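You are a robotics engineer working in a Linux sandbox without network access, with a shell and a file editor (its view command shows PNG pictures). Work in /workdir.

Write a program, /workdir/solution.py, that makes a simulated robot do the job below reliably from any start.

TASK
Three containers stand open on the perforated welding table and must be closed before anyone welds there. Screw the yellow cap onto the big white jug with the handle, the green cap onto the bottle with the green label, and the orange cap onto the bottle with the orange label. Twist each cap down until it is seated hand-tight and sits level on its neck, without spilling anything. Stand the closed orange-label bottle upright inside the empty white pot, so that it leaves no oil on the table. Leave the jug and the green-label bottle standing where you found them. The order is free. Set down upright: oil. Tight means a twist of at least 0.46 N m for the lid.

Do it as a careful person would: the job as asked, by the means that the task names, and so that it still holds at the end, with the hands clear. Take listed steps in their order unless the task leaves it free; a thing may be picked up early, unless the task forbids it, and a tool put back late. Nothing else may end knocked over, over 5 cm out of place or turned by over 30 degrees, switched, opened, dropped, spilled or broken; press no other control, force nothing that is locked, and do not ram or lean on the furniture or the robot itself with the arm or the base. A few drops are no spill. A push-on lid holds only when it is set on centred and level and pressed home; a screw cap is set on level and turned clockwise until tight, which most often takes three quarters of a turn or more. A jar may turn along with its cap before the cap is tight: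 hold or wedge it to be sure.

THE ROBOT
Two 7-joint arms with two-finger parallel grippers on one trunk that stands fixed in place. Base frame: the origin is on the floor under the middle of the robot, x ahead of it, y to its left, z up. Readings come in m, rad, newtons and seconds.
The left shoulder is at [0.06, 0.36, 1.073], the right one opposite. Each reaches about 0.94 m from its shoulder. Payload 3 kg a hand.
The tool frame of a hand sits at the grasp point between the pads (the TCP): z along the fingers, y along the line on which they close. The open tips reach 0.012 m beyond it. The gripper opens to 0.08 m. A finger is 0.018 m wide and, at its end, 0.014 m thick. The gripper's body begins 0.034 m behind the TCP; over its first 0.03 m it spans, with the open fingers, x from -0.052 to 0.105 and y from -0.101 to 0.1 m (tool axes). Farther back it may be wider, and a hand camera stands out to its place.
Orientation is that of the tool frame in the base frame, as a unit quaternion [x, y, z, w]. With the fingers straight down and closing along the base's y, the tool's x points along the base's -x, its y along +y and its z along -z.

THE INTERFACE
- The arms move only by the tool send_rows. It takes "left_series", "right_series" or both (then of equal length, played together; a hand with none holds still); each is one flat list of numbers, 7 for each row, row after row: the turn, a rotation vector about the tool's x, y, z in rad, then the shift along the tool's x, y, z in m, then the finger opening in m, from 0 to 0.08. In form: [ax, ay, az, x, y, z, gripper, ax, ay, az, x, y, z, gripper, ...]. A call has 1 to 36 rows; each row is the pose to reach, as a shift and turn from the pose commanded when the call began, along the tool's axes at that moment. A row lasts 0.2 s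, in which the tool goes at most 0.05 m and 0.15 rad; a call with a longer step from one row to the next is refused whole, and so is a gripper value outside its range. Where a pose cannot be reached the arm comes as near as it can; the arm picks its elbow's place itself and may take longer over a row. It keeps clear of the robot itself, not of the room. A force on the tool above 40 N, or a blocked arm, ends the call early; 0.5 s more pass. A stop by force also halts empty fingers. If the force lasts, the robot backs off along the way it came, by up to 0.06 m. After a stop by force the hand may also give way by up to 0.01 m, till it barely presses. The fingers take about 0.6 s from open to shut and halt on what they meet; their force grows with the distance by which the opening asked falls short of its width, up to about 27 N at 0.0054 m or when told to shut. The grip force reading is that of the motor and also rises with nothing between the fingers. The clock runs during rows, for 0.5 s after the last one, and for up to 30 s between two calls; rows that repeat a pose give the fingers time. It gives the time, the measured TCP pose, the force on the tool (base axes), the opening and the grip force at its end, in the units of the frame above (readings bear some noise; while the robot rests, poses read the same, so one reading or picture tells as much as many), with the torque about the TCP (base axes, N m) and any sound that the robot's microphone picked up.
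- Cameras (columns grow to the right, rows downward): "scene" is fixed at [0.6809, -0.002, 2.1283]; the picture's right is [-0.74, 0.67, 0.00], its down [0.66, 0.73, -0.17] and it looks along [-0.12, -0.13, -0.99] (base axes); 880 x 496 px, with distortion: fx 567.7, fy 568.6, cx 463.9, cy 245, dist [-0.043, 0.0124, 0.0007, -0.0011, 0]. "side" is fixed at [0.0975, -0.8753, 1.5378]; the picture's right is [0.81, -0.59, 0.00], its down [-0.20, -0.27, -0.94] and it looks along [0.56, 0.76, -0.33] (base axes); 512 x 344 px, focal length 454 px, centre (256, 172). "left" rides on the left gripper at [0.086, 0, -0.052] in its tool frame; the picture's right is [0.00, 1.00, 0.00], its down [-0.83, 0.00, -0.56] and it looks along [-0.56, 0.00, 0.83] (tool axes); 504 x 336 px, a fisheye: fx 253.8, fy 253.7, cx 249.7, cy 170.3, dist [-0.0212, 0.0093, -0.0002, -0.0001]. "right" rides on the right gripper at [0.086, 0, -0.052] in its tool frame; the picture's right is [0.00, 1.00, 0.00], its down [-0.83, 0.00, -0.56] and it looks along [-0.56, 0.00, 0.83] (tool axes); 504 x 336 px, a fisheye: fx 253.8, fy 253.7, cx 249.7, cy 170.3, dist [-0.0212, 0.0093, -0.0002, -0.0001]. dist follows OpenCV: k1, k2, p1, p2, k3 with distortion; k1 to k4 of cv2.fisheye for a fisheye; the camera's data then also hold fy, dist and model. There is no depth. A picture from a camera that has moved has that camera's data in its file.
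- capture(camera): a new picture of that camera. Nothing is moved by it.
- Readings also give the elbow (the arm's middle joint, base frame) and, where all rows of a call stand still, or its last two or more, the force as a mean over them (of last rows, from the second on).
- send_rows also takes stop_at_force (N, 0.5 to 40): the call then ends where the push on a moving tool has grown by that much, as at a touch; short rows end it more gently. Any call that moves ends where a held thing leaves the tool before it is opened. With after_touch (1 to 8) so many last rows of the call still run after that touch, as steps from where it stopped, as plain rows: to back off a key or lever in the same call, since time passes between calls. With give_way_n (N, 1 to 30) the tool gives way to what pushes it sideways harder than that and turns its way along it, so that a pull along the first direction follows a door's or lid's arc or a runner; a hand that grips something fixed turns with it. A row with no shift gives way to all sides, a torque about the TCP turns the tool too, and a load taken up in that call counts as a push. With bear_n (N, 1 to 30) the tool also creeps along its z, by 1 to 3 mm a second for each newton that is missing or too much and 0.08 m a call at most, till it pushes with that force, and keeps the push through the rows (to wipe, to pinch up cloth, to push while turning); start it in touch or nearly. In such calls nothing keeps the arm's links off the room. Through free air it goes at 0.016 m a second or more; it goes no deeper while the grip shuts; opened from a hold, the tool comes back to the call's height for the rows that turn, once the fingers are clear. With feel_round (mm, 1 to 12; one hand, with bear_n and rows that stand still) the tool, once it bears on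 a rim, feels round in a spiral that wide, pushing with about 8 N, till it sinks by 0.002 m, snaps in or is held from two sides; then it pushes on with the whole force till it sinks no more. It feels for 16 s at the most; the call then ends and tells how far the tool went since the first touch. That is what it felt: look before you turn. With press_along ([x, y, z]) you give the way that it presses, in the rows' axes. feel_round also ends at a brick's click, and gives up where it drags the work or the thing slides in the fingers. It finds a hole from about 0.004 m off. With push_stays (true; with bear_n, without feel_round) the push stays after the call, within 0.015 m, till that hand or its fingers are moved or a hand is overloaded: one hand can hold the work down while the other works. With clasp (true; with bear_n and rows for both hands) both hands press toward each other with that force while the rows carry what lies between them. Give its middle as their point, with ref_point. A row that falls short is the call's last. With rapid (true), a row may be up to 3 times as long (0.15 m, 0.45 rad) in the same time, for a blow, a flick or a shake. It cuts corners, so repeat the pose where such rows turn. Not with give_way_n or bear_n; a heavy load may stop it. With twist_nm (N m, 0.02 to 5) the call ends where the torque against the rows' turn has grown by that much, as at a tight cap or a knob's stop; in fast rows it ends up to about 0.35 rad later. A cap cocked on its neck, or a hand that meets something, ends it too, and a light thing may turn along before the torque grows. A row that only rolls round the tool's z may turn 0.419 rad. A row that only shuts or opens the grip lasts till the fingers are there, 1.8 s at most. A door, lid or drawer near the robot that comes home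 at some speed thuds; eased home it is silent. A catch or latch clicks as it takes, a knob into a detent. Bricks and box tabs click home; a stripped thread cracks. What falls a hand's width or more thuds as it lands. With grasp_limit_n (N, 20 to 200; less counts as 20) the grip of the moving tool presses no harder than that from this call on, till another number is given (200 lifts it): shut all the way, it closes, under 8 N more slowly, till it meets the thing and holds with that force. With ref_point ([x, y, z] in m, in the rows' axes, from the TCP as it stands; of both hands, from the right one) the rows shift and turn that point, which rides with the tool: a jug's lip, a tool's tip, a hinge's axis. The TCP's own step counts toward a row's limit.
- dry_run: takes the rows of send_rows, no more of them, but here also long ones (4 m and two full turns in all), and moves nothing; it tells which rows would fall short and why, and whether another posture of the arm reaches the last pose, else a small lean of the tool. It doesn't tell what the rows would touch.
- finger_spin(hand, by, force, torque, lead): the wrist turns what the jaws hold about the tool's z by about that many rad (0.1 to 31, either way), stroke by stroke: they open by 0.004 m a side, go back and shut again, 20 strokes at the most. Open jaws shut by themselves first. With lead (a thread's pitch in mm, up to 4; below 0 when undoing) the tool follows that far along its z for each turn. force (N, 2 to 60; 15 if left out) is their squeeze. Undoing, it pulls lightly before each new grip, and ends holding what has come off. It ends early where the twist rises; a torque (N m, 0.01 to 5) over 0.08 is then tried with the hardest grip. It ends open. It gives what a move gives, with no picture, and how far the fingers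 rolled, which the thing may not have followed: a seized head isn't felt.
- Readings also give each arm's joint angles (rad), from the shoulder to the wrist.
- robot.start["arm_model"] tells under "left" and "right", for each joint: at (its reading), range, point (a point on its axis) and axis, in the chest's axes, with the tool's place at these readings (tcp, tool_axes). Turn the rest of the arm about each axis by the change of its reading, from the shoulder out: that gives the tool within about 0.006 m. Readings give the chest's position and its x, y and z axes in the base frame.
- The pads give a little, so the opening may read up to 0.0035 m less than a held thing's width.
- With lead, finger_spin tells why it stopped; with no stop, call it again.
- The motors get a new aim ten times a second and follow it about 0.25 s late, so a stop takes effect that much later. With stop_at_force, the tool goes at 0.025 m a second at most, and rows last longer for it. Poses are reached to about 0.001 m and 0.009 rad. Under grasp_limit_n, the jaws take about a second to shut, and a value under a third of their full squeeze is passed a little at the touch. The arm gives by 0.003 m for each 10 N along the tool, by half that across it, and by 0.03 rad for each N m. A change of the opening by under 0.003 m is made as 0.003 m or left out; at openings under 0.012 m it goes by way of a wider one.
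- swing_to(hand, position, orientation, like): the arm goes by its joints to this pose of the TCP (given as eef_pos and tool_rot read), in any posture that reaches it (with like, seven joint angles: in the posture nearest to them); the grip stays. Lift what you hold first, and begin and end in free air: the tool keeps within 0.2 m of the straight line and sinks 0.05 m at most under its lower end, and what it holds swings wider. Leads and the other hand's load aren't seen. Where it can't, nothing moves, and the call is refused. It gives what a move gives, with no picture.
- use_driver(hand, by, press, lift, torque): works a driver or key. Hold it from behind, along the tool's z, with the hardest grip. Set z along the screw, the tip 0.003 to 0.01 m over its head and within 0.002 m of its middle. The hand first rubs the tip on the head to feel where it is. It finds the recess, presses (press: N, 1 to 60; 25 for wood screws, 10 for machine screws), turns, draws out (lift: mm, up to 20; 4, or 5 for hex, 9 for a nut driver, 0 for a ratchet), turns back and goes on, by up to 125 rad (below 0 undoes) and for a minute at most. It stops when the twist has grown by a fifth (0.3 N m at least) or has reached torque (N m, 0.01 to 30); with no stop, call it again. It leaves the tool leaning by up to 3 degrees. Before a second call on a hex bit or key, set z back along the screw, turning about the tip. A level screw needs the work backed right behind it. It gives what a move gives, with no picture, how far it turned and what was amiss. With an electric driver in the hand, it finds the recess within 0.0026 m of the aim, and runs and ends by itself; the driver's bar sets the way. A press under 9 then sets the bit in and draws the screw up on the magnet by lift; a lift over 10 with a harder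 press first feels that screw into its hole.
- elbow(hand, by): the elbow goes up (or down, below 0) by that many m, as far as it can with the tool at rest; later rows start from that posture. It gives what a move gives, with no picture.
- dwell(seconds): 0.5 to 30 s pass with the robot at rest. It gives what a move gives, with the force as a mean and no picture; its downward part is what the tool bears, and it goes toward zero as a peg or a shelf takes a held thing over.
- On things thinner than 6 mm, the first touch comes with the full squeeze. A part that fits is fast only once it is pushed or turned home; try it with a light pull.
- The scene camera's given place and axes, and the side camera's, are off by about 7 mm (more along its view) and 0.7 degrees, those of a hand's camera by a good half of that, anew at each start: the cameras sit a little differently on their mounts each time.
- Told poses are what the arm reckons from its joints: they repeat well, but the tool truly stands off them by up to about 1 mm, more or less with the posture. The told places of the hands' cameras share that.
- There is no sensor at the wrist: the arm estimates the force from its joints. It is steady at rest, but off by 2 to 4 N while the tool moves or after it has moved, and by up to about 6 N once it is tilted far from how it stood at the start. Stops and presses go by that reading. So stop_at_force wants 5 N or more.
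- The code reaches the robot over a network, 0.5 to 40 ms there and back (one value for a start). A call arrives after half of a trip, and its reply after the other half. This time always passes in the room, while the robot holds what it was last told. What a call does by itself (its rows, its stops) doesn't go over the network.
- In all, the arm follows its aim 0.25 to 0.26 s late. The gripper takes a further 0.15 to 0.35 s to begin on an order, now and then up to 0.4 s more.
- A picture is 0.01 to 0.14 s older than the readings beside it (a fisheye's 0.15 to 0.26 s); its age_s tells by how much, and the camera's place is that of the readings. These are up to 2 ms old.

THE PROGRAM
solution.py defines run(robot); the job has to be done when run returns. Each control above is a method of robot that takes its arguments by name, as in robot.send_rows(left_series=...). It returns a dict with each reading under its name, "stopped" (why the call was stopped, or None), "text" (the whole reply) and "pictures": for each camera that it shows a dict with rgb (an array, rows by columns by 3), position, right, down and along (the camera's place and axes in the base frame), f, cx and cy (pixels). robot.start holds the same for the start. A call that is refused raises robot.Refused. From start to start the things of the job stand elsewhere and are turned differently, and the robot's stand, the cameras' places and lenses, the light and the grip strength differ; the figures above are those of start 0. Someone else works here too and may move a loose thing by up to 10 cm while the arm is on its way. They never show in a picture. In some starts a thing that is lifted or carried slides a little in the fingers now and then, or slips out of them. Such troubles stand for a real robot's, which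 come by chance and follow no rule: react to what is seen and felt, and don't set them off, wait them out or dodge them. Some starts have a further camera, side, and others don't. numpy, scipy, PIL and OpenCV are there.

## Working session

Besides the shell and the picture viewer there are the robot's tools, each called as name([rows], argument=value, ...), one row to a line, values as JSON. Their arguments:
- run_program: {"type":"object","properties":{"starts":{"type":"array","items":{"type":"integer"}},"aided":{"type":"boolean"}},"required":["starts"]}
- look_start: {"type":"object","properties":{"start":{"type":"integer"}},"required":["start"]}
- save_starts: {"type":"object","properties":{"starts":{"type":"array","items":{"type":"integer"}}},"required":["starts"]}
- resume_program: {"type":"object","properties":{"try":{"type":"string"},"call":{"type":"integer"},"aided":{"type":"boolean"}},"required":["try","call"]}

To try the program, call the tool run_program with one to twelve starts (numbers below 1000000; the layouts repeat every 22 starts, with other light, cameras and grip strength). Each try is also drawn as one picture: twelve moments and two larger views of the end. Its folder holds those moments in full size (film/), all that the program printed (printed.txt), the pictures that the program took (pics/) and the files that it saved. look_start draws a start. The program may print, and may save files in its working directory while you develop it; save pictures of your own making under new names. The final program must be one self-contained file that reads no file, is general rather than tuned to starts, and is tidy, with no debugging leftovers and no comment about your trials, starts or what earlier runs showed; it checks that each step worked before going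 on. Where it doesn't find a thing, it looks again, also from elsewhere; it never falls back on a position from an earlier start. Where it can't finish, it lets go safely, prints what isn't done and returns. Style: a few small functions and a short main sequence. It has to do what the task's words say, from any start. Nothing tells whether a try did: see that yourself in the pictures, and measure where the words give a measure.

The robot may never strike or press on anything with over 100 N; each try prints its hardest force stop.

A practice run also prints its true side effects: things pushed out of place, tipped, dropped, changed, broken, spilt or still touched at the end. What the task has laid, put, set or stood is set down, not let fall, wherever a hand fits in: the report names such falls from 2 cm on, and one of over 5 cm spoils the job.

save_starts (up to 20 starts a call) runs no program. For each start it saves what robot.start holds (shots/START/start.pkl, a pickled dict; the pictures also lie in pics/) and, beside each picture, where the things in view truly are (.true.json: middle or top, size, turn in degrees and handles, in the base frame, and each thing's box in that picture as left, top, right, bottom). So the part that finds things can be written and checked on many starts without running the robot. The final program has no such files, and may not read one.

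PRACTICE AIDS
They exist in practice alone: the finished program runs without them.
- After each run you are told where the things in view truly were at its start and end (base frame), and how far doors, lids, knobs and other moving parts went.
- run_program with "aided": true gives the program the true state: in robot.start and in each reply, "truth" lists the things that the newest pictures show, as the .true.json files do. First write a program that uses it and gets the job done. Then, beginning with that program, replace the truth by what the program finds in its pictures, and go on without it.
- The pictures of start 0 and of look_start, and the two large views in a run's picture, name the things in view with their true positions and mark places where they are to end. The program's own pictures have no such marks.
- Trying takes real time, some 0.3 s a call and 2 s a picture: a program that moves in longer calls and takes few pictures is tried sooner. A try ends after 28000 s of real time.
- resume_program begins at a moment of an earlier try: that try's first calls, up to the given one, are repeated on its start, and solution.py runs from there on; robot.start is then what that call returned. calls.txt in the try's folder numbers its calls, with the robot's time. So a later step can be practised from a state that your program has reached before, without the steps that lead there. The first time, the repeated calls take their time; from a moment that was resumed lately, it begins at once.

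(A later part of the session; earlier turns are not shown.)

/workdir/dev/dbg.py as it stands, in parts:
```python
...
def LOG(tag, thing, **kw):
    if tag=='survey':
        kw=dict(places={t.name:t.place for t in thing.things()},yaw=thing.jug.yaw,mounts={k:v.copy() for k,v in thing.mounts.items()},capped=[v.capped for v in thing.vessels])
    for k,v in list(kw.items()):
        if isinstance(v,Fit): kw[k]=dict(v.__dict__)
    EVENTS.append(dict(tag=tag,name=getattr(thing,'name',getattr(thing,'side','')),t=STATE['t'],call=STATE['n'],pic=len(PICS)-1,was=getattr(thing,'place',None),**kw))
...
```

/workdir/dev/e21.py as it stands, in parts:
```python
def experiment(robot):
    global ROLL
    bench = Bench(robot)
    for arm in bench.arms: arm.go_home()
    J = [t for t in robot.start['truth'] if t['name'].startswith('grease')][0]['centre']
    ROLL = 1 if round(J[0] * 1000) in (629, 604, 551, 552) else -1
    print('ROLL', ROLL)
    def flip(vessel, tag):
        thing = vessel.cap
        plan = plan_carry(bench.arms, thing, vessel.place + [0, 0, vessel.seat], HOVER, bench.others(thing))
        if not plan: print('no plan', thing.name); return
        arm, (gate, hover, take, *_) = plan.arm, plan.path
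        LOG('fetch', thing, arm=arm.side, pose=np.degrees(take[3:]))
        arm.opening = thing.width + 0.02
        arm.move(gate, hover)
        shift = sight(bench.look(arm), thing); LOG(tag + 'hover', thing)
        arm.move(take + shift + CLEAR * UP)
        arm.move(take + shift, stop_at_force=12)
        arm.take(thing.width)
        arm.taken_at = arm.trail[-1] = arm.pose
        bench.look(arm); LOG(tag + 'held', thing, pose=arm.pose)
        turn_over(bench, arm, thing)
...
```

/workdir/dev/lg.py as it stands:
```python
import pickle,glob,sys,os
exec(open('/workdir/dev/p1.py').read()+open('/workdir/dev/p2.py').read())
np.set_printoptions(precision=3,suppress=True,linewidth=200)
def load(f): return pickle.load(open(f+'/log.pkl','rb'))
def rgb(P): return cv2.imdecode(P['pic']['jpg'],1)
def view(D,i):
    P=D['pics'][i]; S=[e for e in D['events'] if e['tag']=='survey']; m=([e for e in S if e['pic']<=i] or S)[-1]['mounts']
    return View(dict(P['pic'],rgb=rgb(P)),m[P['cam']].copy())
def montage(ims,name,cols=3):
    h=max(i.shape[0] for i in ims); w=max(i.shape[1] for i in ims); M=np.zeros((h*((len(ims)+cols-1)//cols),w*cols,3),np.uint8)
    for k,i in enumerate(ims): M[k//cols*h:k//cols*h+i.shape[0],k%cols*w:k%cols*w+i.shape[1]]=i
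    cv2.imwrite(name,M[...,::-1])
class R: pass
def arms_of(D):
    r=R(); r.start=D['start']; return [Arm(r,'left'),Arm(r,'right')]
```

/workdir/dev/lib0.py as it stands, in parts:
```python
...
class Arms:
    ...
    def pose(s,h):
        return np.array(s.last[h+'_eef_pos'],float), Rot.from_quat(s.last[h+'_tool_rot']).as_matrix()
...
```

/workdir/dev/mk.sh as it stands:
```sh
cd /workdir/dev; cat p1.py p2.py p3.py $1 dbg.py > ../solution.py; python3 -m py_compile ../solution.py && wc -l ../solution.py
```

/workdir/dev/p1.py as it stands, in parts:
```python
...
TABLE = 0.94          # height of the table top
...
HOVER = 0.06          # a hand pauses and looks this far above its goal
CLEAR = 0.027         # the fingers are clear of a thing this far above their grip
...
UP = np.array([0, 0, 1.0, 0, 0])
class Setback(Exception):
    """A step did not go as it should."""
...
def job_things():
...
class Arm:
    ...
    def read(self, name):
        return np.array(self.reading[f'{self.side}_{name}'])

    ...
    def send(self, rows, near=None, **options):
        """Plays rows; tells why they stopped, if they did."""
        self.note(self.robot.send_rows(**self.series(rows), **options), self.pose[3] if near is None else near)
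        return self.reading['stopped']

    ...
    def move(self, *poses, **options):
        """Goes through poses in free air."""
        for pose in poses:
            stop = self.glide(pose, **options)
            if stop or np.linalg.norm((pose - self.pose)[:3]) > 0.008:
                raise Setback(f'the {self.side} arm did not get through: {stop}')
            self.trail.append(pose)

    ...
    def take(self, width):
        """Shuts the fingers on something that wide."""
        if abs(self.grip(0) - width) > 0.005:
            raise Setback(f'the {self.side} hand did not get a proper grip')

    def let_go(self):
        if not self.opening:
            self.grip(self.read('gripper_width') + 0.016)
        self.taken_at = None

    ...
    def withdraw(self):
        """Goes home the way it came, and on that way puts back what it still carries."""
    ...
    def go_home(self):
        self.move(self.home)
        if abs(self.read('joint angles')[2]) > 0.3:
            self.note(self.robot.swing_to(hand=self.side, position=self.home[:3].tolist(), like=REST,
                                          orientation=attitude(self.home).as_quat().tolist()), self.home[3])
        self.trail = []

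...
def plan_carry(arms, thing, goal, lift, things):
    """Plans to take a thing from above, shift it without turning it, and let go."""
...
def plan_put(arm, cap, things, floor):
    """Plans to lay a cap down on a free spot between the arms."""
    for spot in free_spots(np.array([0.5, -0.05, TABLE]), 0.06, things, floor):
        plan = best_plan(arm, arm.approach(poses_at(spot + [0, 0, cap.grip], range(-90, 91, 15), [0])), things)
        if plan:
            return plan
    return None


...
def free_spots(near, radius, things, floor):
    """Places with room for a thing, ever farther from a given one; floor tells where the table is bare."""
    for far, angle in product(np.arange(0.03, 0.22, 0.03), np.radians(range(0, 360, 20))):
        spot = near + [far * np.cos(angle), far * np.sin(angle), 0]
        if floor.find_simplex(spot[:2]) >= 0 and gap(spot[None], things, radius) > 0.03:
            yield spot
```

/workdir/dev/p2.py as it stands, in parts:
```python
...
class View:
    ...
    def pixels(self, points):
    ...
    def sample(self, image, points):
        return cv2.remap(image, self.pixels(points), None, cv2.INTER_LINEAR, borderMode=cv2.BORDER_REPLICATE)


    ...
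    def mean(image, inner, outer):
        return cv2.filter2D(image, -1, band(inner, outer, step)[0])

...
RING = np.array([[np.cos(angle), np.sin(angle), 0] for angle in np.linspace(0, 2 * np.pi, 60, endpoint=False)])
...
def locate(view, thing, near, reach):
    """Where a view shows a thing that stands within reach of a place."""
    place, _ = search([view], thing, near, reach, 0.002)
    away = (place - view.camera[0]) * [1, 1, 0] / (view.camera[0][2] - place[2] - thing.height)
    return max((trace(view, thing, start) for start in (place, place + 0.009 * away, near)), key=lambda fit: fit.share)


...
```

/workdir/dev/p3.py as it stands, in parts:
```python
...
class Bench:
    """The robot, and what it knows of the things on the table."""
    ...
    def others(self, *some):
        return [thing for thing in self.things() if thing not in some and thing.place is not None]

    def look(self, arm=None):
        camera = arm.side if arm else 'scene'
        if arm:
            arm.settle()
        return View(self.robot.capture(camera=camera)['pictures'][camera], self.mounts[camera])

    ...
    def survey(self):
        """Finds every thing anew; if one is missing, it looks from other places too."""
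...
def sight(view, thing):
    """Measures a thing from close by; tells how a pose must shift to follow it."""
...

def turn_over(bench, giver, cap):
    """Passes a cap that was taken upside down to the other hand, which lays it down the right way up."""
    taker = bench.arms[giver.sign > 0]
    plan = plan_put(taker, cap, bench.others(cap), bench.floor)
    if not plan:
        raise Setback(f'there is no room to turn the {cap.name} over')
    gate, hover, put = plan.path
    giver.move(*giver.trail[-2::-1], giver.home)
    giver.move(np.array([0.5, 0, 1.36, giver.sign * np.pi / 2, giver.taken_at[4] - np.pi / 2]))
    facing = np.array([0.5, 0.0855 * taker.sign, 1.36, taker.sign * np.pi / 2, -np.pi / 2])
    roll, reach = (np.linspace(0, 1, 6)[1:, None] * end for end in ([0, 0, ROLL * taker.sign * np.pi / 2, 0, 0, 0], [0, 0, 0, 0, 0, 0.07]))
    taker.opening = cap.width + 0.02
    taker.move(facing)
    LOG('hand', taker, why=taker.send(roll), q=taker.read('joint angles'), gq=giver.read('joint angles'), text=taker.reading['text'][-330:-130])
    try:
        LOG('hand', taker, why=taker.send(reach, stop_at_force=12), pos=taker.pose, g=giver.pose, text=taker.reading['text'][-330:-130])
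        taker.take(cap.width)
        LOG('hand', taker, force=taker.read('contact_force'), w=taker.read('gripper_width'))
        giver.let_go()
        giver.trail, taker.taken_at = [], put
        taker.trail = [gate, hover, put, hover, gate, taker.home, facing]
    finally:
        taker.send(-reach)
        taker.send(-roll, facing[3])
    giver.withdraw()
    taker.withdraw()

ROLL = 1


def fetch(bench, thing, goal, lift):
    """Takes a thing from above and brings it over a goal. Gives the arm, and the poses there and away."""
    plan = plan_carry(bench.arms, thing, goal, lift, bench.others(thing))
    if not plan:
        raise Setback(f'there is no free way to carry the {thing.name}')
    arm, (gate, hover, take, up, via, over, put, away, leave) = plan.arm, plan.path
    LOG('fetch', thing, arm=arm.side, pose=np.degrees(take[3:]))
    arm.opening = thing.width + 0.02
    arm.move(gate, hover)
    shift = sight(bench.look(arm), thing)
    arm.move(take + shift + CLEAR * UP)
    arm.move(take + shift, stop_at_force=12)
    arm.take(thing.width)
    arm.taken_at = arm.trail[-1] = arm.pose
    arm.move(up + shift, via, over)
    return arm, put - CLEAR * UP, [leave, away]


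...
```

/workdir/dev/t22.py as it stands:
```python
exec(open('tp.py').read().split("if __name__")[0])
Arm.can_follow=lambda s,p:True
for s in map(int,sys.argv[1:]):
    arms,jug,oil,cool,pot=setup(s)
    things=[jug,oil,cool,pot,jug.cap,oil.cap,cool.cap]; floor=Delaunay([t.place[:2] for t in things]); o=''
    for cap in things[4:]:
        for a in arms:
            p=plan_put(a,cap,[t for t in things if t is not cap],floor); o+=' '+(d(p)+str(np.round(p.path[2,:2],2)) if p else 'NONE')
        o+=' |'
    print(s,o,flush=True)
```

```bash
cd /workdir/dev; python3 - <<'EOF'
s=open('p1.py').read()
s=s.replace("free_spots(np.array([0.5, -0.05, TABLE]), 0.06, things, floor)","free_spots(np.array([0.5, -0.05, TABLE]), cap.radius, things, floor)")
open('p1.py','w').write(s)
s=open('p3.py').read()
old=s[s.index("def turn_over"):s.index("def fetch")]
new='''def turn_over(bench, giver, cap):
    """Passes a cap that was taken upside down to the other hand, which lays it down the right way up."""
    giver.move(*giver.trail[-2::-1], giver.home)
    taker = bench.arms[giver.sign > 0]
    plan = plan_put(taker, cap, bench.others(cap), bench.floor)
    if not plan:
        raise Setback(f'there is no room to turn the {cap.name} over')
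    (gate, hover, put), quarter = plan.path, taker.sign * np.pi / 2
    facing = np.array([0.5, 0.0855 * taker.sign, 1.36, quarter, -np.pi / 2])
    roll, reach = np.linspace(0, [[0, 0, quarter, 0, 0, 0], [0, 0, 0, 0, 0, 0.07]], 6, axis=1)[:, 1:]
    giver.move(np.array([0.5, 0, 1.36, -quarter, giver.taken_at[4] - np.pi / 2]))
    taker.opening = cap.width + 0.02
    taker.move(facing)
    LOG('hand', taker, why=taker.send(roll), q=taker.read('joint angles'), gq=giver.read('joint angles'))
    try:
        LOG('hand', taker, why=taker.send(reach, stop_at_force=12), pos=taker.pose, g=giver.pose)
        taker.take(cap.width)
        LOG('hand', taker, force=taker.read('contact_force'), w=taker.read('gripper_width'))
        giver.let_go()
        giver.trail, taker.taken_at = [], put
        taker.trail = [gate, hover, put, hover, gate, taker.home, facing]
    finally:
        taker.send(-reach)
        taker.send(-roll, facing[3])
    giver.withdraw()
    taker.withdraw()


'''
s=s.replace(old,new)
open('p3.py','w').write(s)
s=open('e21.py').read()
s=s.replace("    global ROLL\n","")
s=s[:s.index("    J = [")]+s[s.index("    def flip"):]
open('e21.py','w').write(s)
EOF
export OMP_NUM_THREADS=1; python3 t22.py 0 1 2 3 4 5 6 7 8 9 10 > o1.txt & python3 t22.py 11 12 13 14 15 16 17 18 19 20 21 > o2.txt; wait; cat o1.txt o2.txt; sh mk.sh e21.py
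```

```text
0  l-90/0(13)[ 0.59 -0.21] r-15/0(25)[ 0.59 -0.21] | l-15/0(1)[ 0.56 -0.07] r60/0(9)[ 0.56 -0.07] | NONE r-60/0(14)[ 0.61 -0.15] |
1  l-15/0(0)[ 0.64 -0.1 ] NONE | l-45/0(25)[0.64 0.  ] r-45/0(20)[0.64 0.  ] | NONE r90/0(23)[0.61 0.05] |
2  NONE r0/0(18)[ 0.6  -0.23] | l-90/0(9)[ 0.56 -0.15] r30/0(26)[ 0.56 -0.15] | NONE r0/0(18)[ 0.6  -0.23] |
3  l-90/0(4)[ 0.53 -0.2 ] r75/0(24)[ 0.53 -0.2 ] | l-45/0(12)[ 0.49 -0.08] r30/0(14)[ 0.49 -0.08] | l-30/0(6)[ 0.52 -0.03] r-30/0(3)[ 0.52 -0.03] |
4  l0/0(14)[ 0.55 -0.01] r75/0(17)[ 0.55 -0.01] | l-45/0(25)[ 0.53 -0.05] r15/0(24)[ 0.53 -0.05] | l0/0(22)[ 0.56 -0.03] r0/0(23)[ 0.56 -0.03] |
5  l-60/0(25)[0.53 0.1 ] r60/0(17)[ 0.59 -0.13] | l0/0(4)[ 0.51 -0.08] r75/0(14)[ 0.51 -0.08] | l-15/0(13)[0.52 0.07] r45/0(3)[ 0.57 -0.11] |
6  l-30/0(9)[0.64 0.07] r-30/0(3)[0.64 0.07] | l-30/0(23)[ 0.59 -0.13] r30/0(26)[ 0.59 -0.13] | l-60/0(18)[ 0.62 -0.05] r-60/0(12)[ 0.62 -0.05] |
7  l-30/0(6)[ 0.52 -0.17] r-15/0(24)[ 0.53 -0.05] | l-30/0(2)[ 0.47 -0.1 ] r-15/0(24)[ 0.53 -0.05] | l-45/0(6)[ 0.52 -0.14] r90/0(24)[ 0.53 -0.05] |
8  l-60/0(24)[ 0.55 -0.13] r15/0(26)[ 0.55 -0.13] | l-60/0(25)[ 0.56 -0.05] r75/0(24)[ 0.56 -0.05] | l-90/0(18)[ 0.58 -0.08] r90/0(18)[ 0.58 -0.08] |
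9  l15/0(12)[ 0.68 -0.05] r15/0(22)[ 0.68 -0.05] | l-45/0(24)[ 0.61 -0.09] r45/0(25)[ 0.61 -0.09] | l-90/0(23)[ 0.62 -0.05] r45/0(25)[ 0.62 -0.05] |
10  NONE r15/0(26)[ 0.66 -0.18] | l-45/0(24)[ 0.65 -0.05] r30/0(25)[ 0.65 -0.05] | l30/0(21)[0.67 0.01] r45/0(24)[0.67 0.01] |
11  l-60/0(24)[ 0.55 -0.13] r30/0(26)[ 0.55 -0.13] | l-90/0(24)[ 0.56 -0.05] r45/0(26)[ 0.56 -0.05] | l-90/0(19)[ 0.58 -0.08] r90/0(19)[ 0.58 -0.08] |
12  l30/0(14)[ 0.64 -0.17] r30/0(23)[ 0.64 -0.17] | l45/0(-7)[ 0.64 -0.1 ] r45/0(2)[ 0.64 -0.1 ] | l-60/0(25)[0.64 0.  ] r90/0(23)[0.64 0.  ] |
13  l-60/0(25)[ 0.51 -0.11] r45/0(9)[ 0.51 -0.11] | l-90/0(19)[ 0.53 -0.05] r45/0(26)[ 0.53 -0.05] | l-90/0(11)[ 0.55 -0.09] r75/0(22)[ 0.55 -0.09] |
14  l-15/0(2)[0.52 0.04] r90/0(16)[ 0.52 -0.17] | l-15/0(9)[ 0.45 -0.09] r45/0(17)[ 0.45 -0.09] | l-60/0(2)[ 0.48 -0.03] r-60/0(-6)[ 0.48 -0.03] |
15  l-30/0(5)[0.55 0.03] r-30/0(0)[0.55 0.03] | l-45/0(12)[0.51 0.01] r-45/0(6)[0.51 0.01] | l-15/0(16)[ 0.53 -0.05] r45/0(21)[ 0.53 -0.05] |
16  l-60/0(25)[ 0.53 -0.05] r60/0(8)[ 0.52 -0.03] | l-60/0(23)[ 0.53 -0.05] r45/0(7)[ 0.52 -0.03] | l-60/0(23)[ 0.53 -0.05] r60/0(8)[ 0.52 -0.03] |
17  l-90/0(24)[ 0.55 -0.01] r90/0(24)[ 0.55 -0.01] | l-45/0(25)[ 0.53 -0.05] r15/0(24)[ 0.53 -0.05] | l0/0(22)[ 0.56 -0.03] r0/0(23)[ 0.56 -0.03] |
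18  l-15/0(23)[ 0.55 -0.13] r30/0(26)[ 0.55 -0.13] | l-45/0(14)[ 0.56 -0.05] r30/0(13)[ 0.56 -0.05] | l45/0(21)[0.56 0.05] r45/0(25)[0.56 0.05] |
19  l-45/0(8)[0.52 0.04] r30/0(6)[0.52 0.04] | l-45/0(8)[0.52 0.04] r30/0(6)[0.52 0.04] | l0/0(10)[ 0.53 -0.05] r75/0(17)[ 0.53 -0.05] |
20  l-15/0(7)[ 0.53 -0.05] r60/0(9)[ 0.53 -0.05] | l-15/0(7)[ 0.53 -0.05] r60/0(9)[ 0.53 -0.05] | l-15/0(7)[ 0.53 -0.05] r60/0(8)[ 0.53 -0.05] |
21  l45/0(13)[ 0.56 -0.15] r60/0(25)[ 0.56 -0.15] | l0/0(17)[ 0.56 -0.05] r30/0(20)[ 0.56 -0.05] | l0/0(-0)[ 0.59 -0.13] r0/0(5)[ 0.59 -0.13] |
1028 ../solution.py
```

```bash
cd /workdir/dev; cat > e21.py <<'EOF'

_plan_put = plan_put
def plan_put(arm, cap, things, floor):
    plan = _plan_put(arm, cap, things, floor)
    if plan: cap.place = np.r_[plan.path[-1, :2], TABLE]; cap.flipped = not getattr(cap, 'flipped', False)
    return plan

def experiment(robot):
    bench = Bench(robot)
    for arm in bench.arms: arm.go_home()
    def flip(vessel, whole=True):
        thing = vessel.cap; tag = 'down' if getattr(thing, 'flipped', False) else 'up'
        plan = plan_carry(bench.arms, thing, vessel.place + [0, 0, vessel.seat], HOVER, bench.others(thing))
        if not plan: print('no plan', thing.name); return
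        arm, (gate, hover, take, *_) = plan.arm, plan.path
        LOG('fetch', thing, arm=arm.side, pose=np.degrees(take[3:]))
        arm.opening = thing.width + 0.02
        arm.move(gate, hover)
        view = bench.look(arm); LOG(tag + 'hover', thing); shift = sight(view, thing)
        arm.move(take + shift + CLEAR * UP)
        arm.move(take + shift, stop_at_force=12)
        arm.take(thing.width)
        arm.taken_at = arm.trail[-1] = arm.pose
        bench.look(arm); LOG(tag + 'held', thing, pose=arm.pose)
        if whole: turn_over(bench, arm, thing)
        else: arm.withdraw()
    for rnd in 0, 1:
        bench.survey()
        for vessel in bench.vessels:
            try:
                flip(vessel, rnd == 0 or vessel is bench.coolant)
            except (Setback, robot.Refused) as e:
                print('Setback', e)
                for arm in sorted(bench.arms, key=lambda arm: -arm.pose[2]): arm.withdraw()
                bench.survey()
EOF
sh mk.sh e21.py
```

```text
1027 ../solution.py
```

run_program(starts=[91,92,95,96,99,101,104,105,107,108], aided=true)

```text
start 91: the program ran to its end; ended at 394 s after 252 calls; force stops 0; side effects: none; picture: runs/029_start91/film.png
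truly, at the start (base frame, m): grease remover jug middle [0.551, -0.526, 1.074], turned -159.0 degrees; coolant concentrate bottle middle [0.715, 0.039, 1.039], turned -14.0 degrees; gear oil bottle middle [0.608, -0.081, 1.029], turned -165.0 degrees; drip pot top [0.495, 0.138, 0.944], turned 138.0 degrees; drip pot middle [0.495, 0.138, 0.975], turned 138.0 degrees; lid middle [0.5, 0.0, 0.948], turned -90.0 degrees
truly, at the end (base frame, m): grease remover jug middle [0.551, -0.526, 1.074], turned -159.0 degrees; coolant concentrate bottle middle [0.715, 0.039, 1.039], turned -14.0 degrees; gear oil bottle middle [0.608, -0.081, 1.029], turned -165.0 degrees; drip pot top [0.495, 0.138, 0.944], turned 138.0 degrees
t 394.2 cpu 16

start 92: the program ran to its end; ended at 402 s after 256 calls; force stops 0; side effects: none; picture: runs/029_start92/film.png
truly, at the start (base frame, m): grease remover jug middle [0.552, -0.434, 1.074], turned -33.0 degrees; coolant concentrate bottle middle [0.693, 0.038, 1.039], turned 101.0 degrees; gear oil bottle middle [0.654, -0.135, 1.029], turned 179.0 degrees; drip pot top [0.536, 0.189, 0.944], turned -174.0 degrees; drip pot middle [0.536, 0.189, 0.975], turned -174.0 degrees; lid middle [0.5, 0.05, 0.948], turned -90.0 degrees
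truly, at the end (base frame, m): grease remover jug middle [0.552, -0.434, 1.074], turned -33.0 degrees; coolant concentrate bottle middle [0.693, 0.038, 1.039], turned 101.0 degrees; gear oil bottle middle [0.654, -0.135, 1.029], turned 179.0 degrees; drip pot top [0.536, 0.189, 0.944], turned -174.0 degrees
t 401.8 cpu 17

start 95: the program ran to its end; ended at 406 s after 257 calls; force stops 0; side effects: none; picture: runs/029_start95/film.png
truly, at the start (base frame, m): grease remover jug middle [0.482, -0.512, 1.074], turned -99.0 degrees; coolant concentrate bottle middle [0.44, 0.082, 1.039], turned -1.0 degrees; gear oil bottle middle [0.619, -0.162, 1.029], turned -104.0 degrees; drip pot top [0.454, 0.23, 0.944], turned -18.0 degrees; lid middle [0.45, 0.0, 0.948], turned -90.0 degrees
truly, at the end (base frame, m): grease remover jug middle [0.482, -0.512, 1.074], turned -99.0 degrees; coolant concentrate bottle middle [0.44, 0.082, 1.039], turned -1.0 degrees; gear oil bottle middle [0.619, -0.162, 1.029], turned -104.0 degrees; drip pot top [0.454, 0.23, 0.944], turned -18.0 degrees
t 405.6 cpu 19

start 96: the program ran to its end; ended at 404 s after 256 calls; force stops 0; side effects: none; picture: runs/029_start96/film.png
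truly, at the start (base frame, m): grease remover jug middle [0.689, -0.389, 1.074], turned 92.0 degrees; coolant concentrate bottle middle [0.733, 0.168, 1.039], turned -34.0 degrees; gear oil bottle middle [0.662, -0.169, 1.029], turned -3.0 degrees; drip pot top [0.584, 0.372, 0.944], turned -99.0 degrees
truly, at the end (base frame, m): grease remover jug middle [0.689, -0.389, 1.074], turned 92.0 degrees; coolant concentrate bottle middle [0.733, 0.168, 1.039], turned -34.0 degrees; gear oil bottle middle [0.662, -0.169, 1.029], turned -3.0 degrees; drip pot top [0.584, 0.372, 0.944], turned -99.0 degrees
t 403.6 cpu 16

start 99: the program ran to its end; ended at 406 s after 259 calls; force stops 0; side effects: none; picture: runs/029_start99/film.png
truly, at the start (base frame, m): grease remover jug middle [0.608, -0.332, 1.074], turned 32.0 degrees; coolant concentrate bottle middle [0.498, 0.28, 1.039], turned -106.0 degrees; gear oil bottle middle [0.683, 0.061, 1.029], turned 78.0 degrees; drip pot top [0.657, 0.336, 0.944], turned -143.0 degrees; lid middle [0.55, 0.1, 0.948], turned -90.0 degrees
truly, at the end (base frame, m): grease remover jug middle [0.608, -0.332, 1.074], turned 32.0 degrees; coolant concentrate bottle middle [0.498, 0.28, 1.039], turned -106.0 degrees; gear oil bottle middle [0.683, 0.061, 1.029], turned 78.0 degrees; drip pot top [0.657, 0.336, 0.944], turned -143.0 degrees
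t 405.6 cpu 17

start 101: the program ran to its end; ended at 408 s after 256 calls; force stops 0; side effects: none; picture: runs/029_start101/film.png
truly, at the start (base frame, m): grease remover jug middle [0.497, -0.372, 1.074], turned -118.0 degrees; coolant concentrate bottle middle [0.714, 0.276, 1.039], turned -85.0 degrees; gear oil bottle middle [0.607, 0.064, 1.029], turned 130.0 degrees; drip pot top [0.52, 0.442, 0.944], turned 67.0 degrees; lid middle [0.49, -0.14, 0.951], turned -90.0 degrees
truly, at the end (base frame, m): grease remover jug middle [0.497, -0.372, 1.074], turned -118.0 degrees; coolant concentrate bottle middle [0.714, 0.276, 1.039], turned -85.0 degrees; gear oil bottle middle [0.607, 0.064, 1.029], turned 130.0 degrees; drip pot top [0.52, 0.442, 0.944], turned 67.0 degrees
t 407.7 cpu 16

start 104: the program ran to its end; ended at 407 s after 258 calls; force stops 0; side effects: none; picture: runs/029_start104/film.png
truly, at the start (base frame, m): grease remover jug middle [0.576, -0.253, 1.074], turned 8.0 degrees; coolant concentrate bottle middle [0.385, 0.166, 1.039], turned 168.0 degrees; gear oil bottle middle [0.677, -0.095, 1.029], turned -25.0 degrees; drip pot top [0.562, 0.184, 0.944], turned -72.0 degrees
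truly, at the end (base frame, m): grease remover jug middle [0.576, -0.253, 1.074], turned 8.0 degrees; coolant concentrate bottle middle [0.385, 0.166, 1.039], turned 168.0 degrees; gear oil bottle middle [0.677, -0.095, 1.029], turned -25.0 degrees; drip pot top [0.562, 0.184, 0.944], turned -72.0 degrees
t 407.1 cpu 17

start 105: the program ran to its end; ended at 404 s after 258 calls; force stops 0; side effects: none; picture: runs/029_start105/film.png
truly, at the start (base frame, m): grease remover jug middle [0.628, -0.455, 1.074], turned 92.0 degrees; coolant concentrate bottle middle [0.646, 0.143, 1.039], turned 148.0 degrees; gear oil bottle middle [0.651, -0.113, 1.029], turned 46.0 degrees; drip pot top [0.536, 0.322, 0.944], turned 138.0 degrees; drip pot middle [0.536, 0.322, 0.975], turned 138.0 degrees; lid middle [0.5, 0.05, 0.948], turned -90.0 degrees
truly, at the end (base frame, m): grease remover jug middle [0.628, -0.455, 1.074], turned 92.0 degrees; coolant concentrate bottle middle [0.646, 0.143, 1.039], turned 148.0 degrees; gear oil bottle middle [0.651, -0.113, 1.029], turned 46.0 degrees; drip pot top [0.536, 0.322, 0.944], turned 138.0 degrees
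t 404.1 cpu 16

start 107: the program ran to its end; ended at 397 s after 259 calls; force stops 0; side effects: none; picture: runs/029_start107/film.png
truly, at the start (base frame, m): grease remover jug middle [0.59, -0.461, 1.074], turned 109.0 degrees; coolant concentrate bottle middle [0.615, 0.022, 1.039], turned -122.0 degrees; gear oil bottle middle [0.682, -0.114, 1.029], turned -146.0 degrees; drip pot top [0.508, 0.304, 0.944], turned 79.0 degrees
truly, at the end (base frame, m): grease remover jug middle [0.59, -0.461, 1.074], turned 109.0 degrees; coolant concentrate bottle middle [0.615, 0.022, 1.039], turned -122.0 degrees; gear oil bottle middle [0.682, -0.114, 1.029], turned -146.0 degrees; drip pot top [0.508, 0.304, 0.944], turned 79.0 degrees
t 396.6 cpu 16

start 108: the program ran to its end; ended at 397 s after 265 calls; force stops 0; side effects: none; picture: runs/029_start108/film.png
truly, at the start (base frame, m): grease remover jug middle [0.547, -0.377, 1.074], turned 134.0 degrees; coolant concentrate bottle middle [0.43, 0.195, 1.039], turned 104.0 degrees; gear oil bottle middle [0.619, -0.008, 1.029], turned -137.0 degrees; drip pot top [0.49, 0.381, 0.944], turned -124.0 degrees
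truly, at the end (base frame, m): grease remover jug middle [0.547, -0.377, 1.074], turned 134.0 degrees; coolant concentrate bottle middle [0.43, 0.195, 1.039], turned 104.0 degrees; gear oil bottle middle [0.619, -0.008, 1.029], turned -137.0 degrees; drip pot top [0.49, 0.381, 0.944], turned -124.0 degrees
Setback the right arm did not get through: stopped in row 9 (right hand): the held thing left the tool; the commanded pose is now the measured one
t 396.6 cpu 22
```

```bash
cd /workdir/dev; python3 rep.py '029_start108' | grep -v " hand " | cut -c1-260; cat > t23.py <<'EOF'
exec(open('lg.py').read())
ims=[]
for f in sorted(glob.glob('../runs/029*')):
    D=load(f); row=[]
    for tag in 'uphover','downhover':
        for cap in [v.cap for v in job_things()[:3]]:
            E=[e for e in D['events'] if e['tag']==tag and e['name']==cap.name]
            if not E: row.append(np.zeros((160,160,3),np.uint8)); continue
            e=E[0]; v=view(D,e['pic']); c=v.pixels(e['was']+[0,0,0.01]).astype(int)
            im=np.pad(rgb(D['pics'][e['pic']]),((50,50),(50,50),(0,0)))[c[1]:c[1]+100,c[0]:c[0]+100]
            row.append(cv2.resize(im,(160,160),interpolation=cv2.INTER_CUBIC))
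    ims+=row
montage(ims,'m1.png',12)
EOF
python3 t23.py
```

```text
== 029_start108 Setback the right arm did not get through: stopped in row 9 (right hand): the held thing left the tool; the commanded pose is now the measured one | t 396.6 cpu 22
  38 c29 p8 survey   jug 0.25/0.94 oil 0.27/0.88 cool 0.23/0.76 |yellowC 0.94 9 |orangeC 0.96 9 |greenC 0.85 9 |pot 0.56 4 |cool 0.32 3 |oil 0.57 5 |jug 0.51 4 yaw 136
  38 c30 p8 fetch yellowC {'arm': 'right', 'pose': [0.0, 0.0]}
  48 c34 p9 uphover yellowC {}
  48 c34 p9 sight yellowC [0.1 1.8] sh 0.88 sw -0.1
  53 c39 p10 upheld yellowC {'pose': [0.4402, -0.14, 0.9587, 0.0, 0.0]}
 111 c72 p10 fetch orangeC {'arm': 'left', 'pose': [-40.0, 0.0]}
 117 c76 p11 uphover orangeC {}
 117 c76 p11 sight orangeC [-0.5 -0.7] sh 0.71 sw -0.1
 122 c81 p12 upheld orangeC {'pose': [0.4494, -0.0218, 0.9555, -0.6979, 0.0]}
 182 c113 p12 fetch greenC {'arm': 'right', 'pose': [70.0, 0.0]}
 188 c117 p13 uphover greenC {}
 188 c117 p13 sight greenC [-0.7  1.2] sh 0.74 sw -0.1
 194 c122 p14 upheld greenC {'pose': [0.4488, 0.1005, 0.9559, 1.2226, 0.0011]}
 200 c126 p14 stop  {'why': 'stopped in row 9 (right hand): the held thing left the tool; the commanded pose is now the measured one', 'pos': [0.3845, -0.2076, 1.369], 'force': [0.6, 0.7, 0.9], 'sound': ''}
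 241 c159 p23 survey   jug 0.19/0.89 oil 0.33/0.96 cool 0.20/0.91 |yellowC 0.89 9 |orangeC 0.96 9 |greenC 0.91 9 |pot 0.58 4 |cool 0.33 3 |oil 0.57 5 |jug 0.51 4 yaw 136
 279 c186 p32 survey   jug 0.19/0.89 oil 0.33/0.95 cool 0.22/0.92 |yellowC 0.89 9 |orangeC 0.95 9 |greenC 0.92 9 |pot 0.56 4 |cool 0.34 3 |oil 0.56 5 |jug 0.52 4 yaw 136
 279 c187 p32 fetch yellowC {'arm': 'right', 'pose': [60.0, 0.0]}
 290 c191 p33 downhover yellowC {}
 290 c191 p33 sight yellowC [1.1 2.0] sh 0.73 sw 0.4
 295 c196 p34 downheld yellowC {'pose': [0.5311, -0.0483, 0.9587, 1.0445, -0.0037]}
 305 c206 p34 fetch orangeC {'arm': 'left', 'pose': [-40.0, 0.0]}
 311 c210 p35 downhover orangeC {}
 311 c210 p35 sight orangeC [ 0.0 -1.4] sh 0.67 sw 0.1
 316 c215 p36 downheld orangeC {'pose': [0.4701, -0.0021, 0.9551, -0.7049, 0.0031]}
 326 c225 p36 fetch greenC {'arm': 'left', 'pose': [40.0, 0.0]}
 332 c229 p37 uphover greenC {}
 332 c229 p37 sight greenC [-0.1 -0.6] sh 0.78 sw -0.3
 337 c234 p38 upheld greenC {'pose': [0.5136, -0.1081, 0.9557, 0.696, -0.0019]}
```

View /workdir/dev/m1.png

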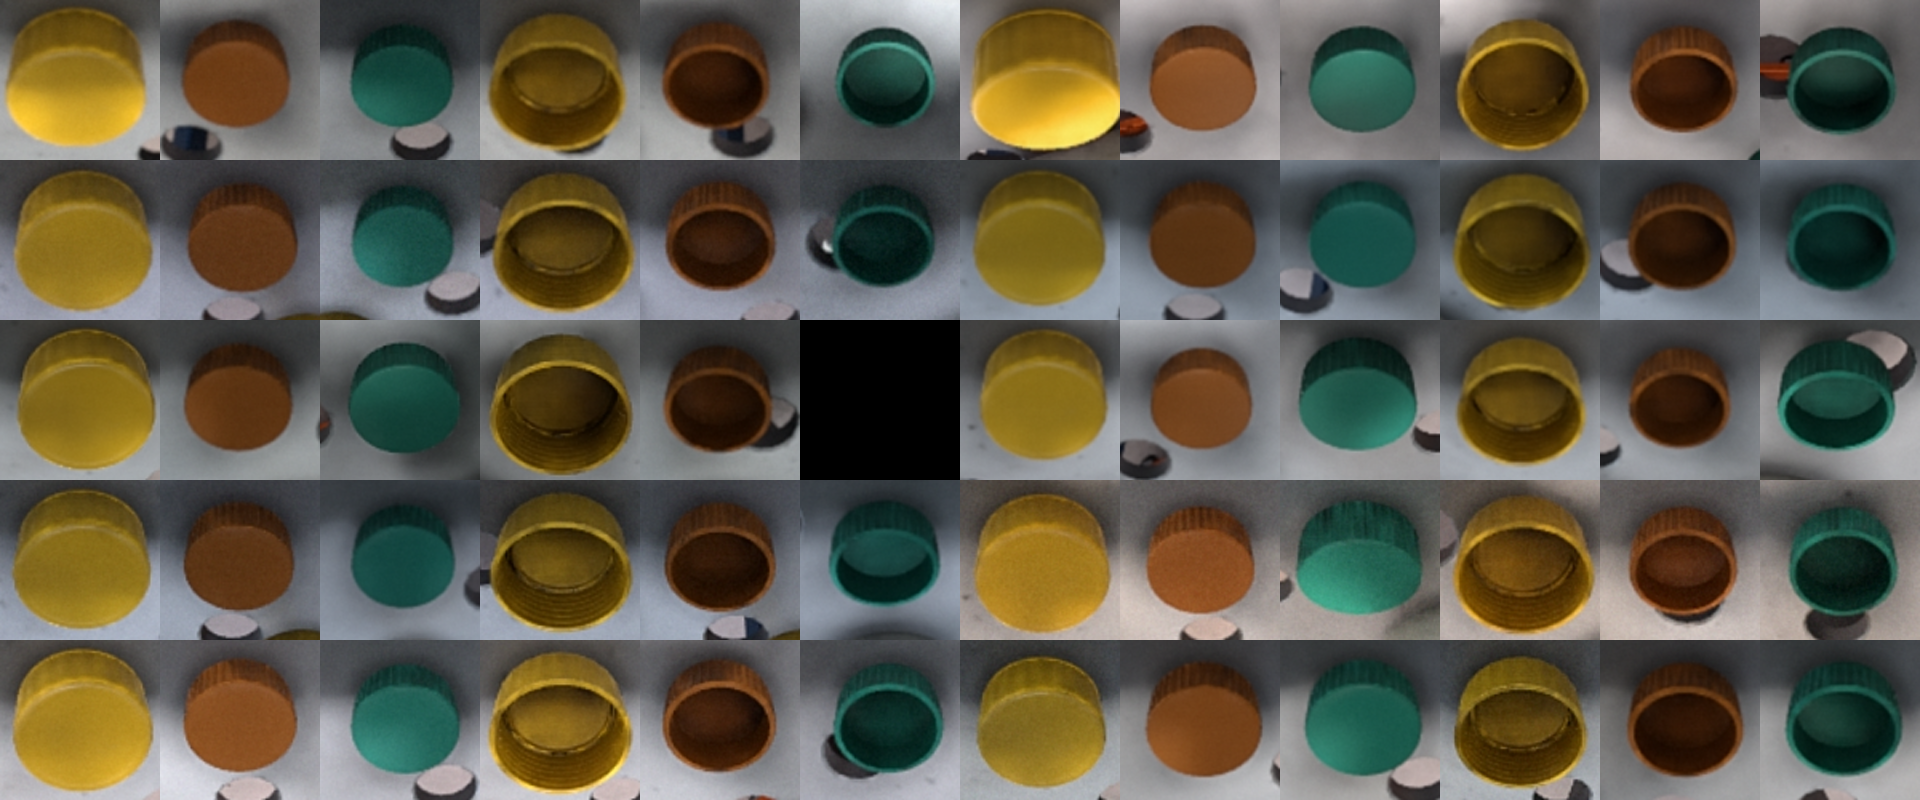

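```bash
cd /workdir/dev; cat > t24.py <<'EOF'
exec(open('lg.py').read())
def feat(view,cap):
    rim,inside=(view.sample(view.dark,cap.place+[0,0,cap.height]+np.multiply.outer(cap.radius-np.array(ins),RING)) for ins in ([0.0008,0.0016,0.0024],[0.005,0.006]))
    return np.median(inside.mean(0)-rim.min(0))
res={}
for f in sorted(glob.glob('../runs/02[5689]*')):
    D=load(f); E=D['events']
    for i,e in enumerate(E):
        if e['tag']=='sight' and e['name'].endswith('cap'):
            cap=[v.cap for v in job_things()[:3] if v.cap.name==e['name']][0]; cap.place=e['fit']['place']
            tag='down' if '029' in f and E[i-1]['tag']=='downhover' else 'up'
            if '028' in f and any(x['tag']=='hand' for x in E): continue
            res.setdefault((cap.name,tag),[]).append((feat(view(D,e['pic']),cap),e['fit']['share']))
for k,v in sorted(res.items()): v=np.array(v); print(k,len(v),'min %.3f mean %.3f max %.3f'%(v[:,0].min(),v[:,0].mean(),v[:,0].max()),'share min %.2f'%v[:,1].min())
EOF
python3 t24.py; python3 rep.py '029*' hand | grep force | cut -c1-100 | head -50 | awk '{printf "%s %s %s %s %s|", $5,$7,$8,$9,$11} END{print ""}'; python3 rep.py '029*' survey capped find | cut -c1-200
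```

```text
('green cap', 'down') 9 min 0.792 mean 0.931 max 1.101 share min 0.57
('green cap', 'up') 42 min -0.016 mean 0.130 max 1.001 share min 0.63
('orange cap', 'down') 10 min 0.771 mean 0.895 max 0.955 share min 0.66
('orange cap', 'up') 39 min 0.060 mean 0.116 max 0.213 share min 0.67
('yellow cap', 'down') 10 min 0.522 mean 0.699 max 0.807 share min 0.52
('yellow cap', 'up') 34 min 0.026 mean 0.215 max 0.305 share min 0.69
left [-2.0, -1.7, -2.5], 0.0478}|left [0.3, -0.5, -1.0], 0.0365}|right [1.8, 0.8, -0.4], 0.0367}|right [1.7, 0.3, 2.7], 0.0367}|left [0.7, 1.2, -1.2], 0.0463}|left [-0.7, 1.0, -1.3], 0.0369}|left [1.0, 1.2, -0.7], 0.0369}|left [2.2, 1.1, -1.1], 0.0364}|left [0.3, -1.6, -1.3], 0.0472}|left [1.4, -0.7, -1.5], 0.0363}|right [1.5, -6.8, -0.1], 0.0363}|right [0.1, -5.0, -1.3], 0.0367}|left [0.1, -0.3, 1.0], 0.0469}|left [0.5, 0.1, 0.5], 0.0369}|left [0.2, -0.2, 1.7], 0.0367}|left [0.4, -0.1, 0.5], 0.0369}|left [0.3, 0.4, 0.3], 0.0467}|right [-1.9, -3.3, 4.6], 0.0368}|right [-2.7, -4.1, 0.8], 0.0377}|left [0.6, 0.3, 2.5], 0.0469}|left [1.7, 0.8, 3.8], 0.037}|right [1.9, -3.7, 1.0], 0.0366}|right [0.6, -2.5, 0.6], 0.0373}|left [-0.1, -2.5, -0.1], 0.047}|left [-0.1, -2.0, -1.1], 0.0362}|right [1.2, 3.1, 6.4], 0.037}|right [2.0, 2.4, 2.0], 0.0379}|left [3.2, 0.3, -1.0], 0.0469}|left [3.8, 1.3, -1.7], 0.037}|left [5.6, 0.2, 0.2], 0.037}|left [3.6, 0.3, -1.8], 0.0375}|left [-0.1, -0.7, 3.1], 0.0461}|left [-0.8, -1.2, 4.2], 0.0365}|right [1.1, 1.9, -3.8], 0.0363}|right [-0.4, 2.3, -3.9], 0.0367}|left [0.0, 0.9, 1.7], 0.0467}|right [-2.7, -0.6, 0.5], 0.0365}|right [-1.5, -1.4, 0.4], 0.0362}|right [-2.4, -2.3, 0.3], 0.0382}|
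== 029_start101 t 407.7 cpu 16
  37 c29 p8 survey   jug 0.22/0.82 oil 0.37/0.78 cool 0.21/0.80 |yellowC 0.82 9 |orangeC 0.96 9 |greenC 0.96 9 |pot 0.63 4 |cool 0.30 4 |oil 0.53 7 |jug 0.49 4 yaw 62
 288 c178 p23 survey   jug 0.28/0.93 oil 0.36/0.95 cool 0.14/0.74 |yellowC 0.93 9 |orangeC 0.95 9 |greenC 0.74 8 |pot 0.63 4 |cool 0.31 4 |oil 0.53 7 |jug 0.48 4 yaw 62
== 029_start104 t 407.1 cpu 17
  38 c29 p8 survey   jug 0.32/0.75 oil 0.26/0.76 cool 0.23/0.75 |yellowC 0.75 8 |orangeC 0.96 9 |greenC 0.96 9 |pot 0.57 8 |cool 0.28 2 |oil 0.56 6 |jug 0.54 4 yaw 12
 284 c178 p23 survey   jug 0.20/0.82 oil 0.24/0.97 cool 0.25/0.95 |yellowC 0.82 8 |orangeC 0.97 9 |greenC 0.95 9 |pot 0.58 8 |cool 0.30 3 |oil 0.56 6 |jug 0.54 4 yaw 14
== 029_start105 t 404.1 cpu 16
  37 c29 p8 survey   jug 0.25/0.89 oil 0.28/0.84 cool 0.23/0.83 |yellowC 0.89 9 |orangeC 0.96 9 |greenC 0.96 9 |pot 0.67 6 |cool 0.33 6 |oil 0.53 7 |jug 0.52 4 yaw 92
 284 c179 p23 survey   jug 0.19/0.83 oil 0.27/0.96 cool 0.19/0.92 |yellowC 0.83 9 |orangeC 0.96 9 |greenC 0.92 9 |pot 0.68 6 |cool 0.34 6 |oil 0.53 7 |jug 0.53 4 yaw 92
== 029_start107 t 396.6 cpu 16
  38 c29 p8 survey   jug 0.27/0.90 oil 0.25/0.87 cool 0.22/0.87 |yellowC 0.90 7 |orangeC 0.95 9 |greenC 0.96 9 |pot 0.65 5 |cool 0.37 5 |oil 0.45 7 |jug 0.52 4 yaw 110
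 280 c180 p23 survey   jug 0.27/0.90 oil 0.24/0.96 cool 0.19/0.91 |yellowC 0.90 9 |orangeC 0.96 9 |greenC 0.91 9 |pot 0.65 5 |cool 0.39 5 |oil 0.46 7 |jug 0.51 4 yaw 110
== 029_start108 Setback the right arm did not get through: stopped in row 9 (right hand): the held thing left the tool; the commanded pose is now the measured one | t 396.6 cpu 22
  38 c29 p8 survey   jug 0.25/0.94 oil 0.27/0.88 cool 0.23/0.76 |yellowC 0.94 9 |orangeC 0.96 9 |greenC 0.85 9 |pot 0.56 4 |cool 0.32 3 |oil 0.57 5 |jug 0.51 4 yaw 136
 241 c159 p23 survey   jug 0.19/0.89 oil 0.33/0.96 cool 0.20/0.91 |yellowC 0.89 9 |orangeC 0.96 9 |greenC 0.91 9 |pot 0.58 4 |cool 0.33 3 |oil 0.57 5 |jug 0.51 4 yaw 136
 279 c186 p32 survey   jug 0.19/0.89 oil 0.33/0.95 cool 0.22/0.92 |yellowC 0.89 9 |orangeC 0.95 9 |greenC 0.92 9 |pot 0.56 4 |cool 0.34 3 |oil 0.56 5 |jug 0.52 4 yaw 136
== 029_start91 t 394.2 cpu 16
  36 c28 p8 survey   jug 0.29/0.75 oil 0.32/0.66 cool 0.14/0.63 |yellowC 0.75 7 |orangeC 0.95 9 |greenC 0.96 9 |pot 0.60 9 |cool 0.28 4 |oil 0.52 7 |jug 0.54 4 yaw 22
 281 c176 p23 survey   jug 0.22/0.87 oil 0.26/0.96 cool 0.15/0.87 |yellowC 0.87 9 |orangeC 0.96 9 |greenC 0.87 9 |pot 0.62 9 |cool 0.29 4 |oil 0.52 7 |jug 0.53 4 yaw 20
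== 029_start92 t 401.8 cpu 17
  38 c29 p8 survey   jug 0.29/0.93 oil 0.25/0.92 cool 0.27/0.91 |yellowC 0.93 9 |orangeC 0.96 9 |greenC 0.96 9 |pot 0.63 8 |cool 0.40 5 |oil 0.56 7 |jug 0.55 4 yaw 148
 280 c179 p23 survey   jug 0.22/0.83 oil 0.25/0.96 cool 0.13/0.86 |yellowC 0.83 9 |orangeC 0.96 9 |greenC 0.86 9 |pot 0.62 8 |cool 0.37 5 |oil 0.56 7 |jug 0.54 4 yaw 148
== 029_start95 t 405.6 cpu 19
  38 c29 p8 survey   jug 0.30/0.81 oil 0.26/0.86 cool 0.20/0.64 |yellowC 0.81 7 |orangeC 0.96 9 |greenC 0.69 7 |pot 0.59 7 |cool 0.32 6 |oil 0.56 7 |jug 0.56 4 yaw 84
 286 c178 p23 survey   jug 0.29/0.91 oil 0.26/0.96 cool 0.19/0.88 |yellowC 0.91 9 |orangeC 0.96 9 |greenC 0.88 8 |pot 0.58 7 |cool 0.32 6 |oil 0.55 7 |jug 0.56 4 yaw 86
== 029_start96 t 403.6 cpu 16
  38 c29 p8 survey   jug 0.26/0.90 oil 0.29/0.88 cool 0.21/0.86 |yellowC 0.90 9 |orangeC 0.95 9 |greenC 0.95 9 |pot 0.60 5 |cool 0.34 3 |oil 0.44 6 |jug 0.53 3 yaw 100
 282 c178 p23 survey   jug 0.25/0.93 oil 0.28/0.94 cool 0.14/0.82 |yellowC 0.93 9 |orangeC 0.94 9 |greenC 0.82 9 |pot 0.62 5 |cool 0.33 3 |oil 0.45 6 |jug 0.53 3 yaw 98
== 029_start99 t 405.6 cpu 17
  37 c29 p8 survey   jug 0.26/0.88 oil 0.33/0.83 cool 0.15/0.84 |yellowC 0.88 9 |orangeC 0.95 9 |greenC 0.95 9 |pot 0.62 6 |cool 0.28 4 |oil 0.39 5 |jug 0.53 4 yaw 34
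 287 c180 p23 survey   jug 0.24/0.91 oil 0.31/0.94 cool 0.16/0.83 |yellowC 0.91 9 |orangeC 0.94 9 |greenC 0.84 9 |pot 0.62 6 |cool 0.28 4 |oil 0.39 5 |jug 0.53 4 yaw 32
```

```bash
cd /workdir/dev; cat > t25.py <<'EOF'
exec(open('lg.py').read())
D=load('../runs/029_start108'); e=[e for e in D['events'] if e['tag']=='uphover'][-1]
cv2.imwrite('m2.png',rgb(D['pics'][e['pic']])[...,::-1])
rng=np.random.default_rng(0); res={}
for f in sorted(glob.glob('../runs/02[56]*')):
    D=load(f); E=D['events']; on=set(); tight=set()
    for i,e in enumerate(E):
        if e['tag']=='lowered' and e['name'].endswith('cap') and e['high']<0.003: on.add(e['name'].split()[0])
        if e['tag']=='stroke' and e['name']: pass
        if e['tag']!='sight': continue
        T=job_things(); th=[t for t in [*T,*[v.cap for v in T[:3]]] if t.name==e['name']][0]
        if th.cap: th.capped=th.colour in on
        v=view(D,e['pic']); k=(th.name,th.capped); r=res.setdefault(k,[[],[]]); r[0].append(e['fit']['share'])
        for _ in range(3):
            a=rng.uniform(0,6.3); p=e['fit']['place']+rng.uniform(0.03,0.1)*np.array([np.cos(a),np.sin(a),0])
            try: fit=locate(v,th,p,0.02)
            except Exception as x: print('ERR',x); continue
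            r[1].append(fit.share*(np.linalg.norm(fit.place-p)<0.013))
for k,(a,b) in sorted(res.items()): print(k,len(a),'true min %.2f'%min(a),'fake',np.round(np.sort(b)[-5:],2),len(b))
EOF
OMP_NUM_THREADS=1 python3 t25.py
```

```text
('green cap', False) 14 true min 0.68 fake [0.2  0.21 0.21 0.22 0.24] 42
('green-label bottle', False) 24 true min 0.59 fake [0.38 0.4  0.42 0.43 0.49] 72
('green-label bottle', True) 31 true min 0.69 fake [0.28 0.31 0.31 0.32 0.34] 93
('jug', False) 12 true min 0.58 fake [0.34 0.35 0.36 0.37 0.42] 36
('jug', True) 42 true min 0.75 fake [0.28 0.29 0.29 0.29 0.35] 126
('orange cap', False) 14 true min 0.68 fake [0.19 0.19 0.21 0.21 0.24] 42
('orange-label bottle', False) 23 true min 0.61 fake [0.39 0.4  0.41 0.43 0.44] 69
('orange-label bottle', True) 42 true min 0.64 fake [0.31 0.32 0.32 0.32 0.37] 126
('yellow cap', False) 12 true min 0.79 fake [0.18 0.19 0.2  0.2  0.23] 36
```

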